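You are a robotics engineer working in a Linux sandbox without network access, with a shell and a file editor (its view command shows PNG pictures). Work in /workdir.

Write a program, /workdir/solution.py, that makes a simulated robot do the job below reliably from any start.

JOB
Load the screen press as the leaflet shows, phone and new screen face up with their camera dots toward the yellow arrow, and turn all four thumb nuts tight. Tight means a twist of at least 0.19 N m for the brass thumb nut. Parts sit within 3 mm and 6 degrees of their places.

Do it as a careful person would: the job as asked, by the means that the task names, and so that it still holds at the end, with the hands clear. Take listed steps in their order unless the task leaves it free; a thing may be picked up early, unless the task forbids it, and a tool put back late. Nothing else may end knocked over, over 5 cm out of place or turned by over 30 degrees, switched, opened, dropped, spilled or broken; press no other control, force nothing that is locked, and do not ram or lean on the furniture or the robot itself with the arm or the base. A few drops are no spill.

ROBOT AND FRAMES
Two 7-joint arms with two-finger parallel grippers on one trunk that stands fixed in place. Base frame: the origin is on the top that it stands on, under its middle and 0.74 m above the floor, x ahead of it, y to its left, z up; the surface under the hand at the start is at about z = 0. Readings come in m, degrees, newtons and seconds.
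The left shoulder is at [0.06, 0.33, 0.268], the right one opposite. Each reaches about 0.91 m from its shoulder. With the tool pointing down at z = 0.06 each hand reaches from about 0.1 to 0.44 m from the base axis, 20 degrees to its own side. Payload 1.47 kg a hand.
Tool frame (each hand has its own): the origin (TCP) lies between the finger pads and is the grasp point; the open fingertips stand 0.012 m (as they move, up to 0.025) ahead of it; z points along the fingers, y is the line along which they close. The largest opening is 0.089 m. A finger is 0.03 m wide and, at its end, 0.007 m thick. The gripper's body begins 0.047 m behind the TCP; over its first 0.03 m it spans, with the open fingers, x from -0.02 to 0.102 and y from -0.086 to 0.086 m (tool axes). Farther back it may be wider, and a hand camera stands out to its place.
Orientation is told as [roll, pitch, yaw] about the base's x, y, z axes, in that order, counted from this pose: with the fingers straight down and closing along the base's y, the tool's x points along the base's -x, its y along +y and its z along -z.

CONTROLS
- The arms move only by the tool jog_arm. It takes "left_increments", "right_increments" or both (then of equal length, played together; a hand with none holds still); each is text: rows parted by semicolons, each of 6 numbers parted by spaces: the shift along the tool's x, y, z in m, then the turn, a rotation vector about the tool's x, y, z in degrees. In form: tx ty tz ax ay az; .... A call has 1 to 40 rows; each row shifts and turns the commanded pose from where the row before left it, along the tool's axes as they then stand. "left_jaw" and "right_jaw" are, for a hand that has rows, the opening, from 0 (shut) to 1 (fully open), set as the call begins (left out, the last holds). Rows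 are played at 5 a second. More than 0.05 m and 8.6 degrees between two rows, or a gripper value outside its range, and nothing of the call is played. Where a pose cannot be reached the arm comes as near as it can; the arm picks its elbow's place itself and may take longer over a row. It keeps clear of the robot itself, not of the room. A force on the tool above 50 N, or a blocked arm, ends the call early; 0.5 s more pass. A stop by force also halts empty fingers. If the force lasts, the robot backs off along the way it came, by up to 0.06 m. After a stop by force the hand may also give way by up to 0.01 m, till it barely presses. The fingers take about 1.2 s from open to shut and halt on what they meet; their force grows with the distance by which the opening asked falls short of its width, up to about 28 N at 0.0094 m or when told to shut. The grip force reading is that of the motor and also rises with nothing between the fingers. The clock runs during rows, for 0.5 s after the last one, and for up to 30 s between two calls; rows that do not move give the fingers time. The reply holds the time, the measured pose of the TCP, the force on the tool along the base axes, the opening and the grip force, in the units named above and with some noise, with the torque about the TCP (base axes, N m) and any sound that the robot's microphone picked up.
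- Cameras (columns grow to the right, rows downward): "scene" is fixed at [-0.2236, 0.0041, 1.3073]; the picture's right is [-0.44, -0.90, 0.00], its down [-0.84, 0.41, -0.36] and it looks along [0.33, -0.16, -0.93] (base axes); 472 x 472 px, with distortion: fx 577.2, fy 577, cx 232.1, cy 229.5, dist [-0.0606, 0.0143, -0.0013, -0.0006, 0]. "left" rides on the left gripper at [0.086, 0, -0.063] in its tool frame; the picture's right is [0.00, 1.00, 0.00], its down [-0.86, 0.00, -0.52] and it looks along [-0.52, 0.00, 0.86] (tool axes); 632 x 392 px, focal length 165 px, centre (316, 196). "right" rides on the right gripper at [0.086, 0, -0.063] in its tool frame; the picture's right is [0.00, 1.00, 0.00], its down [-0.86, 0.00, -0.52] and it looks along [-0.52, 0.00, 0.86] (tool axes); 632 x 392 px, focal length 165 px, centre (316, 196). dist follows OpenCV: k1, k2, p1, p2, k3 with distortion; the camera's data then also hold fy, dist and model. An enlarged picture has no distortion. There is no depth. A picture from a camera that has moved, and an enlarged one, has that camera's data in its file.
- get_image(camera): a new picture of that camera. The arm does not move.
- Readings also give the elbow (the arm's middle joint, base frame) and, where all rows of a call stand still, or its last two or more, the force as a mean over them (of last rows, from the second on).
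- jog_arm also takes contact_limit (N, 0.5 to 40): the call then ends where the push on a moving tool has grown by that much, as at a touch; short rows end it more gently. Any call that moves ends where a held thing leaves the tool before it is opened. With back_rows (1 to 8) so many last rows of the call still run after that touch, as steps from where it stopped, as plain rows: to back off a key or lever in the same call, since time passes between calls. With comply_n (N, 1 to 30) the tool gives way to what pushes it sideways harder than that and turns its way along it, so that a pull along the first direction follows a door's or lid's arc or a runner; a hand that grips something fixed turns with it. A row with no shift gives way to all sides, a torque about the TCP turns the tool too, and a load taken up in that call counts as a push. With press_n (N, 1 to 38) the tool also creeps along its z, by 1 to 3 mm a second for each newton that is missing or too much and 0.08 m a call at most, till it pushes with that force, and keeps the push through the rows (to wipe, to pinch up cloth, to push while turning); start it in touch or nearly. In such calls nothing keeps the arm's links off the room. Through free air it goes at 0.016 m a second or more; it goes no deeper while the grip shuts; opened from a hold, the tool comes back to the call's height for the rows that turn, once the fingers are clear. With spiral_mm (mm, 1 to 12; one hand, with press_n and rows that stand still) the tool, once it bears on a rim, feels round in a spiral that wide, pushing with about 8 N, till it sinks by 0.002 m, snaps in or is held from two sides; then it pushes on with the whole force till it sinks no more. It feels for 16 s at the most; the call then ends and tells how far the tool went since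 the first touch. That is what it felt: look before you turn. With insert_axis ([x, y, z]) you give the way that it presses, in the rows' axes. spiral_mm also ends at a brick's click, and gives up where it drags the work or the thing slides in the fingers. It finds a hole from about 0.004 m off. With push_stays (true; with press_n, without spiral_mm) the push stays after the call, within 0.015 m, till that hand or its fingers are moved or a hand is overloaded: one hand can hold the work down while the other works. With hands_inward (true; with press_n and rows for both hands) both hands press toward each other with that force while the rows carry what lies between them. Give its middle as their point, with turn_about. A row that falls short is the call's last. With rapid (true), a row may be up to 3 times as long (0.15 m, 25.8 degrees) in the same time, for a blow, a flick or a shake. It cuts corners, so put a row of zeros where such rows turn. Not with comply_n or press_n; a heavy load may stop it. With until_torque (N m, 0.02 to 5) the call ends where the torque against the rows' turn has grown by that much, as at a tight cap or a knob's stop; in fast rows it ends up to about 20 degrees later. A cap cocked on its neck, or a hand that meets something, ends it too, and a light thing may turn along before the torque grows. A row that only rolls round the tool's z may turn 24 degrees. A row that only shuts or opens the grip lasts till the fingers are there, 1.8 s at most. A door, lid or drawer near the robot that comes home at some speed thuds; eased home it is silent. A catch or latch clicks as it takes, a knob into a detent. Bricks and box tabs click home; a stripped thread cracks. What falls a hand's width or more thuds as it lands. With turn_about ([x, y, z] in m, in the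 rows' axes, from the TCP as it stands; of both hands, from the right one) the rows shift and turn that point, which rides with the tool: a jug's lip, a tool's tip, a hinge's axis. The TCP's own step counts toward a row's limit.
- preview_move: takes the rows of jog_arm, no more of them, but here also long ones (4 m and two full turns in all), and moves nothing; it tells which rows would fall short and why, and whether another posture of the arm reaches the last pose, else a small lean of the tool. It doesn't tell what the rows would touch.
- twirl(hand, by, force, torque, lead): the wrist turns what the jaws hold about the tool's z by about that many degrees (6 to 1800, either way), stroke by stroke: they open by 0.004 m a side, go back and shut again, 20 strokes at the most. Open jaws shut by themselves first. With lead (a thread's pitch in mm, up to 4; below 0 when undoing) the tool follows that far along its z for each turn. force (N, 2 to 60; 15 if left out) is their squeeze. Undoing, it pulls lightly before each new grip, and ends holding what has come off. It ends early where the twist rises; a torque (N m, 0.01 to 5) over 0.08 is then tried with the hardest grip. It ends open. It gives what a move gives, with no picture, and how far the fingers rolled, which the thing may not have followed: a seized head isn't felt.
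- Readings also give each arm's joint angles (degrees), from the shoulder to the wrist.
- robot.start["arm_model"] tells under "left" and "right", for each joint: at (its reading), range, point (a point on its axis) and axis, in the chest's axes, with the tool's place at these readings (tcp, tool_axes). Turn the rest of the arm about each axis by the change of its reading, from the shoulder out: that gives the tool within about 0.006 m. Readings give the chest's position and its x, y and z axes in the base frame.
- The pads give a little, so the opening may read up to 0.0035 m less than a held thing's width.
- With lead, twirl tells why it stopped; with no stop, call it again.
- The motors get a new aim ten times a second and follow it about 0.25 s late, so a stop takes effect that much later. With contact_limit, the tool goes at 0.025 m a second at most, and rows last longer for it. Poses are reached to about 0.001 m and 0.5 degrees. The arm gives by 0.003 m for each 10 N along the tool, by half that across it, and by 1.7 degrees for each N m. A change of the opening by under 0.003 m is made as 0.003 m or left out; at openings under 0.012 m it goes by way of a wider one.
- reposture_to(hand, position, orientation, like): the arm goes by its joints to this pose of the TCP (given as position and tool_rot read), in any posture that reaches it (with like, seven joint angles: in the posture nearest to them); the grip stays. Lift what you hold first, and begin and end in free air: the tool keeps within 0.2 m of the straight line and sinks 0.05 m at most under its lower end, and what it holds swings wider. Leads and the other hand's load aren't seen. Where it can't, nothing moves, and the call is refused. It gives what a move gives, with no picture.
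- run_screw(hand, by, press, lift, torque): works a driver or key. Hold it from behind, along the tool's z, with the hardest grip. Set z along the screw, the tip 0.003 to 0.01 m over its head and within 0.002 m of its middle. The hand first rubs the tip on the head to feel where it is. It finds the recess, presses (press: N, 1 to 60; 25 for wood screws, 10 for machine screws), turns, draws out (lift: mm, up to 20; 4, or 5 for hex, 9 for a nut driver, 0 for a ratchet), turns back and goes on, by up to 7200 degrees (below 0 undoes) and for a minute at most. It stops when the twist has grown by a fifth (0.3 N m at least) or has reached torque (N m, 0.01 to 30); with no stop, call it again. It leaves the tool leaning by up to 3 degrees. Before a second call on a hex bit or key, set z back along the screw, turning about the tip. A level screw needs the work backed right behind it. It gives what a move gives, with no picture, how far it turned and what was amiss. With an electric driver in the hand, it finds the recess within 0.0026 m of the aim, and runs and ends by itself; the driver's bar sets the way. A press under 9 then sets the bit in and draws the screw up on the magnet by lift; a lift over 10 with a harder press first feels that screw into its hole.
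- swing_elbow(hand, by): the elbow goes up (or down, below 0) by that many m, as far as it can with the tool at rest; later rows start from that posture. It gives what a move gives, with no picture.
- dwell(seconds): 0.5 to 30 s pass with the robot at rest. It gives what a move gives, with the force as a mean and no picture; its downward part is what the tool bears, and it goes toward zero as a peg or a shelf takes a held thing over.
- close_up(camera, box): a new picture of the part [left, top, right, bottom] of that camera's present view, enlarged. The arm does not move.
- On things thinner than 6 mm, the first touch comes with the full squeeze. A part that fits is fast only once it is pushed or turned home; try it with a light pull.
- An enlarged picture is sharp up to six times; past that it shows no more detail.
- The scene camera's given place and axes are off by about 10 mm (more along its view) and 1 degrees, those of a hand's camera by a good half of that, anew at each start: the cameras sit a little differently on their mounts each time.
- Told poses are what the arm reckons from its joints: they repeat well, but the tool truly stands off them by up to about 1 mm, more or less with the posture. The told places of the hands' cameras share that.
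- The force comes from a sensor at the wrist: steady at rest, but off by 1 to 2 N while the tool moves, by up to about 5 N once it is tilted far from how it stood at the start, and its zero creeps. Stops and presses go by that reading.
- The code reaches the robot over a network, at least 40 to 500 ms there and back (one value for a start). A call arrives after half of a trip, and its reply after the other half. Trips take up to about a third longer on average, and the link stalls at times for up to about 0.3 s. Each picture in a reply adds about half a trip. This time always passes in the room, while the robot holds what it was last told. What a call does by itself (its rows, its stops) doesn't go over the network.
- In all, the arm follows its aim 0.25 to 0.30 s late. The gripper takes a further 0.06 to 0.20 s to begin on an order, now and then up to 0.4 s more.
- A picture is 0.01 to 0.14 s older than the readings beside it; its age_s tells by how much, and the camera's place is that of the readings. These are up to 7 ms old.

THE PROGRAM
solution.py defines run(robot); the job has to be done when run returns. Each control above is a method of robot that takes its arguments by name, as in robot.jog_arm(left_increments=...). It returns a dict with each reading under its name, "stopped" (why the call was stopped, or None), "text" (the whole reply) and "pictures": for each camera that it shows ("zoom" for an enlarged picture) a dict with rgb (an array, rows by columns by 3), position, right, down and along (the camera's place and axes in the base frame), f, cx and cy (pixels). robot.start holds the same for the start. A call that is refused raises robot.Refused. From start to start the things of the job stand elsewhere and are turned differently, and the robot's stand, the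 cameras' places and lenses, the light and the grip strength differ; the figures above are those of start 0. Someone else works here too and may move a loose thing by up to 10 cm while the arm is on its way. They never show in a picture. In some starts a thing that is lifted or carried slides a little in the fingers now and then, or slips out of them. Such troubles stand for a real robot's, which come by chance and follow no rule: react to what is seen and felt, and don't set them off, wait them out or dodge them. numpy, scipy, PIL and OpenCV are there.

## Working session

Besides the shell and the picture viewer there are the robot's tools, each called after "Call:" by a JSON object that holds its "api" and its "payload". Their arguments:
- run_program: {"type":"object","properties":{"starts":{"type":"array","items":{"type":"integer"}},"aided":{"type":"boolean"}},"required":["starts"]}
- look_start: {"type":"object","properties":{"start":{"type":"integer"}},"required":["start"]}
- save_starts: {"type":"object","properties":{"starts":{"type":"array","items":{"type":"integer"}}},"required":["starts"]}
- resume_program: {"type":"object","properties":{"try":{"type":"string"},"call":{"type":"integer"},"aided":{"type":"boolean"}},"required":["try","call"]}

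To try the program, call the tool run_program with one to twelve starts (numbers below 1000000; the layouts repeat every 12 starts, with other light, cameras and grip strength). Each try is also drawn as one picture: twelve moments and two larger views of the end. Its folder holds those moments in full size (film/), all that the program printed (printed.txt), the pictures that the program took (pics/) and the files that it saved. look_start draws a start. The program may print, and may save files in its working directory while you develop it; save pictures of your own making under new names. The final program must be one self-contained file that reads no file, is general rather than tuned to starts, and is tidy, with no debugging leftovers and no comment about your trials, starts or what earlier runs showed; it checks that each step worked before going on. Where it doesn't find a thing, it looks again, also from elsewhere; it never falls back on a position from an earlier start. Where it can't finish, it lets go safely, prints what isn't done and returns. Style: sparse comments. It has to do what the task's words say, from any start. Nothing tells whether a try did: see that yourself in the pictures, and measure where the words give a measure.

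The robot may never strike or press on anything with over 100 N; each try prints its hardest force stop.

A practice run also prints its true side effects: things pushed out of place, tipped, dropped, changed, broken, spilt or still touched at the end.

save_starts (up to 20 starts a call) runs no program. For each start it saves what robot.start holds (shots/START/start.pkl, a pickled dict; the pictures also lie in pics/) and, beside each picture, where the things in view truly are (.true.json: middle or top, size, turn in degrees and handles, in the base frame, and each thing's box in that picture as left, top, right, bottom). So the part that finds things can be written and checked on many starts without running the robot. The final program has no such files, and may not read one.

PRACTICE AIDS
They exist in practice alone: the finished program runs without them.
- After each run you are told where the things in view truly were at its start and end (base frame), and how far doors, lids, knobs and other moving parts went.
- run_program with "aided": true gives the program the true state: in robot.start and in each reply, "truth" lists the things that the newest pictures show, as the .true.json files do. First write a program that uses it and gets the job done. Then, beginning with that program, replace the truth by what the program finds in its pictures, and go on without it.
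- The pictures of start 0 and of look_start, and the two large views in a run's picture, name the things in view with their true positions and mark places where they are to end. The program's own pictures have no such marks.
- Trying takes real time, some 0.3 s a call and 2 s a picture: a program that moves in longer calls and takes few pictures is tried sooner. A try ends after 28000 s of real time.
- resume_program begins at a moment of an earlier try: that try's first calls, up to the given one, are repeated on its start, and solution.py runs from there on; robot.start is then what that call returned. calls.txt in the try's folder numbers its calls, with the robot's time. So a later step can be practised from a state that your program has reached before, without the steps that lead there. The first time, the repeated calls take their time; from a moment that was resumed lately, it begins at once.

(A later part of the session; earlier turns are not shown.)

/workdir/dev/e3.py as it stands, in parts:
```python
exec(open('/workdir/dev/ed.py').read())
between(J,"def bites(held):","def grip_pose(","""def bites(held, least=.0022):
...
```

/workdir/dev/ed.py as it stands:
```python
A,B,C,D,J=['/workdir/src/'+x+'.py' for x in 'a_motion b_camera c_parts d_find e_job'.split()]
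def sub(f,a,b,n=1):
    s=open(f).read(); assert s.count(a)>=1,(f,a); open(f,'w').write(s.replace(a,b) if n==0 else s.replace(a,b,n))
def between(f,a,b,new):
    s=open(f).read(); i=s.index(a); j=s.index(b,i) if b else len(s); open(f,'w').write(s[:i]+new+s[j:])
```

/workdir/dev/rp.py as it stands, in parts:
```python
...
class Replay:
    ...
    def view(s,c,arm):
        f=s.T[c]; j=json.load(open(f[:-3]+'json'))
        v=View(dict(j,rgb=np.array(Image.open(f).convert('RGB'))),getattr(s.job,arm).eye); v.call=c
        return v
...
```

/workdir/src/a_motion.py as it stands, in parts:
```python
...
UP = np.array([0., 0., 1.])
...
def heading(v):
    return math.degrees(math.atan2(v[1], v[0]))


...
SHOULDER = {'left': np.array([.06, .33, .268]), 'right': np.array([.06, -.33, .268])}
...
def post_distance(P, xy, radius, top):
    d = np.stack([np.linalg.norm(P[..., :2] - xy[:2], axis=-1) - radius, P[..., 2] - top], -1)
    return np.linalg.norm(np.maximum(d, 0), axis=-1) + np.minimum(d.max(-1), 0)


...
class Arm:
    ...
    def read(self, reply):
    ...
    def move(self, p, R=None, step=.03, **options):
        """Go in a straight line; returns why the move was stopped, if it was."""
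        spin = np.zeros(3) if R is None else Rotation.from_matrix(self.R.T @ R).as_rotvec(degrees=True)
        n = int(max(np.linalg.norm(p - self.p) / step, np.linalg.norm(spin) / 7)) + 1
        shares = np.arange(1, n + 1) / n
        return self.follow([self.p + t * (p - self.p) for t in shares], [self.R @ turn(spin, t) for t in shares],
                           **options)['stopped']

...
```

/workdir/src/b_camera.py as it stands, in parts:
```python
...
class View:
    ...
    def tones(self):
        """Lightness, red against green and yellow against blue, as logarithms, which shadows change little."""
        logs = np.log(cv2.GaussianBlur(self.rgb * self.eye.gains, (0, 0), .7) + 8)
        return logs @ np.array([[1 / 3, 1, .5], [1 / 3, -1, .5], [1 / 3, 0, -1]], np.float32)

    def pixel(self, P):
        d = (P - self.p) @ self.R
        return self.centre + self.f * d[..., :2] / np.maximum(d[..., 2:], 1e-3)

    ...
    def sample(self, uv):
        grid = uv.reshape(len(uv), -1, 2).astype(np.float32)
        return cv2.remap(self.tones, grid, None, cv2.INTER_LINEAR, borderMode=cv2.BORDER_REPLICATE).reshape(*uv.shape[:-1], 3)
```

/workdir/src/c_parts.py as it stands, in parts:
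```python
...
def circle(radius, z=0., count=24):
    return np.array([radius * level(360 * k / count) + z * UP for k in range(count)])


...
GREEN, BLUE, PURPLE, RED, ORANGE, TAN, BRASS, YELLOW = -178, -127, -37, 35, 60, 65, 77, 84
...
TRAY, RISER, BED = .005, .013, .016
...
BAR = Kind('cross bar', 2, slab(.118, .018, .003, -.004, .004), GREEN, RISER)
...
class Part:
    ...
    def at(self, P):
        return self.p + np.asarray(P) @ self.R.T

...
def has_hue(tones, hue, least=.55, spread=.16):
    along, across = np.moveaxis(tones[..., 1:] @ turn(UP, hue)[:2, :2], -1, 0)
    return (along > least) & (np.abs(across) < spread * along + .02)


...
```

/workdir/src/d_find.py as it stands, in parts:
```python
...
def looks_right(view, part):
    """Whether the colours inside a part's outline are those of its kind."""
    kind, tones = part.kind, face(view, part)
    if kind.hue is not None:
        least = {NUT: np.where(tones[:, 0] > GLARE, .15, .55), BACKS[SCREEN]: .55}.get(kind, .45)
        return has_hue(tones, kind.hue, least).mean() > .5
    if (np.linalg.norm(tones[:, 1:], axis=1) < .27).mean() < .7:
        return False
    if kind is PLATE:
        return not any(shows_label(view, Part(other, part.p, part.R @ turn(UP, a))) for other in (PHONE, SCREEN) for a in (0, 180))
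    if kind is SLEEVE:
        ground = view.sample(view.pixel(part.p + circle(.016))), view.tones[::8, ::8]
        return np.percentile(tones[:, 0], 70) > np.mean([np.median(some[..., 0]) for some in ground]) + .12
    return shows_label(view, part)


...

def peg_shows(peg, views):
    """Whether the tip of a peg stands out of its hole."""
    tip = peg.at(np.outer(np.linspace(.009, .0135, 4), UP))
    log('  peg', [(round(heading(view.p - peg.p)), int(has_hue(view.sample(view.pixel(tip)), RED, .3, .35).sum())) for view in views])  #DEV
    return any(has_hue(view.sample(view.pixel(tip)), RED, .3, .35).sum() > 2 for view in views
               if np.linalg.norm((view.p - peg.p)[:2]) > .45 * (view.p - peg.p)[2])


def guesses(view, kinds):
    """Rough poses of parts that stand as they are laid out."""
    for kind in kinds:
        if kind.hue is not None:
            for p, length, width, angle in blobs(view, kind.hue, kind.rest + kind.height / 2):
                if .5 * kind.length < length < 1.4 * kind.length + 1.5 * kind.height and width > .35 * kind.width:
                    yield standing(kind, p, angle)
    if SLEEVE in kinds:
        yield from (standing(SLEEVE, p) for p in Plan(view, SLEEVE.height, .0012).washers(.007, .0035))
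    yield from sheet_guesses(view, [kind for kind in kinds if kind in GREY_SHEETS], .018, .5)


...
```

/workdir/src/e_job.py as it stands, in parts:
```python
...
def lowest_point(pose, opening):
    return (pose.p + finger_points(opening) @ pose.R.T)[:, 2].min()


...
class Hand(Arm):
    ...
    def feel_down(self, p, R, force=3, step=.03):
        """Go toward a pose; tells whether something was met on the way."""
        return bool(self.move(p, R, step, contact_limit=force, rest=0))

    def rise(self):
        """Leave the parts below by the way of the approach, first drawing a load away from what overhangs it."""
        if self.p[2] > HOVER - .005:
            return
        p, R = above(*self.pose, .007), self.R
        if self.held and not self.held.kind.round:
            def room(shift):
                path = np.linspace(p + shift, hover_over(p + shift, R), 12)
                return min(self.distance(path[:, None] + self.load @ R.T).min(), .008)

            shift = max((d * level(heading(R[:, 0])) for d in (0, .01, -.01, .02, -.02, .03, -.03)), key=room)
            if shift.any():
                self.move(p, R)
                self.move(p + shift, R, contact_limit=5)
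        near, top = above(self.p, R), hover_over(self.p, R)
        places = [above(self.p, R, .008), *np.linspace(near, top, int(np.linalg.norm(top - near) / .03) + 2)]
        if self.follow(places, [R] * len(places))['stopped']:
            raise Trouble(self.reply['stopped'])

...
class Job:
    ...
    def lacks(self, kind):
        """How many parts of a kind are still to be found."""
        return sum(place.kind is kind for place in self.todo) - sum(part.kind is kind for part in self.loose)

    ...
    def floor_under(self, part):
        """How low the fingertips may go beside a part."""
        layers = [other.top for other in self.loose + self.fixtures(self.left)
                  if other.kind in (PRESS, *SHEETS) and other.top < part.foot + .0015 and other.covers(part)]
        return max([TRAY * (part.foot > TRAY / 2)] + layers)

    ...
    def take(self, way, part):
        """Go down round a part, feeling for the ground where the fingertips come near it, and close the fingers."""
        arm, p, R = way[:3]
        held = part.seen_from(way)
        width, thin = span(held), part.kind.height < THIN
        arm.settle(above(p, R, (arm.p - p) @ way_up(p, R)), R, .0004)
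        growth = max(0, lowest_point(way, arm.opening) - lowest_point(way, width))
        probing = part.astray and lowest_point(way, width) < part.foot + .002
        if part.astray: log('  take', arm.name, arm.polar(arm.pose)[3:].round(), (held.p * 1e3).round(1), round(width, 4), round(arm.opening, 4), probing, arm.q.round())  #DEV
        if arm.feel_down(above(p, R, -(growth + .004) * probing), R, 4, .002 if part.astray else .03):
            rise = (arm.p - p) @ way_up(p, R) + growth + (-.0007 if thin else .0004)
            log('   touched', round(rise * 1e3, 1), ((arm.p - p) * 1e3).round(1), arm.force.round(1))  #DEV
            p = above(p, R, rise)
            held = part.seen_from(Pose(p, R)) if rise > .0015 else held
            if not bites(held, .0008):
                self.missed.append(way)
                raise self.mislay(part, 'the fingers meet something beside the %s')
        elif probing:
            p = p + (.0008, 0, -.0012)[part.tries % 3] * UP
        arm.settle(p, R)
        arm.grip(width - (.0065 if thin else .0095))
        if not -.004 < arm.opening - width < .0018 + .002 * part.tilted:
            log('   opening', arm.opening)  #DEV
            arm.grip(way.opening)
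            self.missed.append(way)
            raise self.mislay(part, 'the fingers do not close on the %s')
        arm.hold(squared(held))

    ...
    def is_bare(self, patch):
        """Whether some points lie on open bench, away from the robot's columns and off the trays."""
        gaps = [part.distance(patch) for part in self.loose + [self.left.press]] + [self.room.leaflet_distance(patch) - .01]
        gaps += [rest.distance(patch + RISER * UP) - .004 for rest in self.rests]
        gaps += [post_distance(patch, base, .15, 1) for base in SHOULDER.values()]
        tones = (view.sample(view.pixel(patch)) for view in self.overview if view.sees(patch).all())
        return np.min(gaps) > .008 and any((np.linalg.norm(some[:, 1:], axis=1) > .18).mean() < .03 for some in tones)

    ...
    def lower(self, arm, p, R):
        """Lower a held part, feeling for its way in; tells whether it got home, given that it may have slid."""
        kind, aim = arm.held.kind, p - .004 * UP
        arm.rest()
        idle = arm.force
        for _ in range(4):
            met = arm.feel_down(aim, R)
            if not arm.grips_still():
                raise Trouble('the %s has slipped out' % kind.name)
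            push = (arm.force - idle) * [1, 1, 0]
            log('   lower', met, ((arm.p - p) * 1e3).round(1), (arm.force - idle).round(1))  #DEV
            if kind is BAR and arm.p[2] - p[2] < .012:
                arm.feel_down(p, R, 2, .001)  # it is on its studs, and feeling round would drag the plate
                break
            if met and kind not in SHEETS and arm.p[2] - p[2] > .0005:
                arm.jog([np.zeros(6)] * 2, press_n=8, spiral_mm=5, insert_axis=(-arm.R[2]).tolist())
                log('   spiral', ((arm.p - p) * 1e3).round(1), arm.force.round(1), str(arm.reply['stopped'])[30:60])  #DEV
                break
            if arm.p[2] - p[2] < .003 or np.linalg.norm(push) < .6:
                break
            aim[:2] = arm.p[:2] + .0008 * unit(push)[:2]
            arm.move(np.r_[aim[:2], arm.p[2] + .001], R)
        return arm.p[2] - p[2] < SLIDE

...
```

```bash
cd /workdir; cat > /tmp/e1.py <<'EOF'
exec(open('/workdir/dev/ed.py').read())
between(D,'def peg_shows','def guesses','''def peg_shows(peg, views):
    """Whether the tip of a peg stands out of its hole or, seen from above, the hole is filled."""
    def red(view):
        steep = np.linalg.norm((view.p - peg.p)[:2]) < .47 * (view.p - peg.p)[2]
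        axis = peg.at(np.outer(np.linspace(-.0055, -.003, 4) if steep else np.linspace(.009, .0135, 4), UP))
        return has_hue(view.sample(view.pixel(axis)), RED, .3, .35).sum()

    log('  peg', [(round(heading(view.p - peg.p)), int(red(view))) for view in views])  #DEV
    return any(red(view) > 2 for view in views)


''')
sub(D,"if (np.linalg.norm(tones[:, 1:], axis=1) < .27).mean() < .7:","if (np.linalg.norm(tones[:, 1:], axis=1) < (.4 if kind.label else .27)).mean() < .7:")
sub(J,"probing = part.astray and lowest_point(way, width) < part.foot + .002","probing = part.astray and lowest_point(way, width) < part.foot + .002 and self.floor_under(part) < BED + .001")
sub(J,'''    def rise(self):''','''    def probe(self):
        """Try round the spot where the held part bears on something; tells whether it has sunk."""
        p, R = self.pose
        for shift in np.r_[np.zeros((1, 3)), circle(.0014, count=6), circle(.0028, count=10)]:
            self.move(p + shift + .002 * UP, R)
            self.feel_down(p + shift - .006 * UP, R, 3, .001)
            log('   probe', ((self.p - p) * 1e3).round(1), self.force.round(1))  #DEV
            if self.p[2] < p[2] - .004:
                return True
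        return False

    def rise(self):''')
sub(J,'''            if kind is BAR and arm.p[2] - p[2] < .012:
                arm.feel_down(p, R, 2, .001)  # it is on its studs, and feeling round would drag the plate
                break
''','''            if kind is BAR:  # a spiral would drag the plate
                if arm.p[2] - p[2] < .012 or arm.probe():
                    arm.feel_down(np.r_[arm.p[:2], p[2]], R, 2, .0015)
                break
''')
sub(J,'''        gaps += [post_distance(patch, base, .15, 1) for base in SHOULDER.values()]
''','''        gaps += [post_distance(patch, base, .15, 1) for base in SHOULDER.values()]
        gaps += [post_distance(patch, p, kind.length / 2, 1) for kind, p in self.last_seen.items() if self.lacks(kind) > 0]
''')
EOF
python /tmp/e1.py; sed -n '/    def lower/,/# -------- checking/p' src/e_job.py; cat dev/state.py; ls /tmp/*.py dev/h*.py 2>/dev/null | head -30
```

```text
    def lower(self, arm, p, R):
        """Lower a held part, feeling for its way in; tells whether it got home, given that it may have slid."""
        kind, aim = arm.held.kind, p - .004 * UP
        arm.rest()
        idle = arm.force
        for _ in range(4):
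            met = arm.feel_down(aim, R)
            if not arm.grips_still():
                raise Trouble('the %s has slipped out' % kind.name)
            push = (arm.force - idle) * [1, 1, 0]
            log('   lower', met, ((arm.p - p) * 1e3).round(1), (arm.force - idle).round(1))  #DEV
            if kind is BAR:  # a spiral would drag the plate
                if arm.p[2] - p[2] < .012 or arm.probe():
                    arm.feel_down(np.r_[arm.p[:2], p[2]], R, 2, .0015)
                break
            if met and kind not in SHEETS and arm.p[2] - p[2] > .0005:
                arm.jog([np.zeros(6)] * 2, press_n=8, spiral_mm=5, insert_axis=(-arm.R[2]).tolist())
                log('   spiral', ((arm.p - p) * 1e3).round(1), arm.force.round(1), str(arm.reply['stopped'])[30:60])  #DEV
                break
            if arm.p[2] - p[2] < .003 or np.linalg.norm(push) < .6:
                break
            aim[:2] = arm.p[:2] + .0008 * unit(push)[:2]
            arm.move(np.r_[aim[:2], arm.p[2] + .001], R)
        return arm.p[2] - p[2] < SLIDE

    # -------- checking
import pickle,sys,base64,zlib,cv2,numpy as np
d='/workdir/runs/'+sys.argv[1]; S=pickle.load(open(d+'/snaps.pkl','rb'))
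if len(sys.argv)<3: print({c:s['n'] for c,s in S.items()}); sys.exit()
s=S[int(sys.argv[2])]
s['views']=[dict(k,truth=None,rgb=cv2.imencode('.jpg',cv2.imdecode(np.frombuffer(k['rgb'],np.uint8),1))[1].tobytes()) for k in pickle.load(open(d+'/views.pkl','rb')) if k['tag']=='survey']
open('/tmp/state.py','w').write('STATE = %r\n'%base64.b85encode(zlib.compress(pickle.dumps(s))))
/tmp/a.py
/tmp/d_old.py
/tmp/e.py
/tmp/e1.py
/tmp/e2.py
/tmp/e3.py
/tmp/e4.py
/tmp/h.py
/tmp/m.py
/tmp/new.py
/tmp/state.py
/tmp/t.py
/tmp/t2.py
dev/held.py
```

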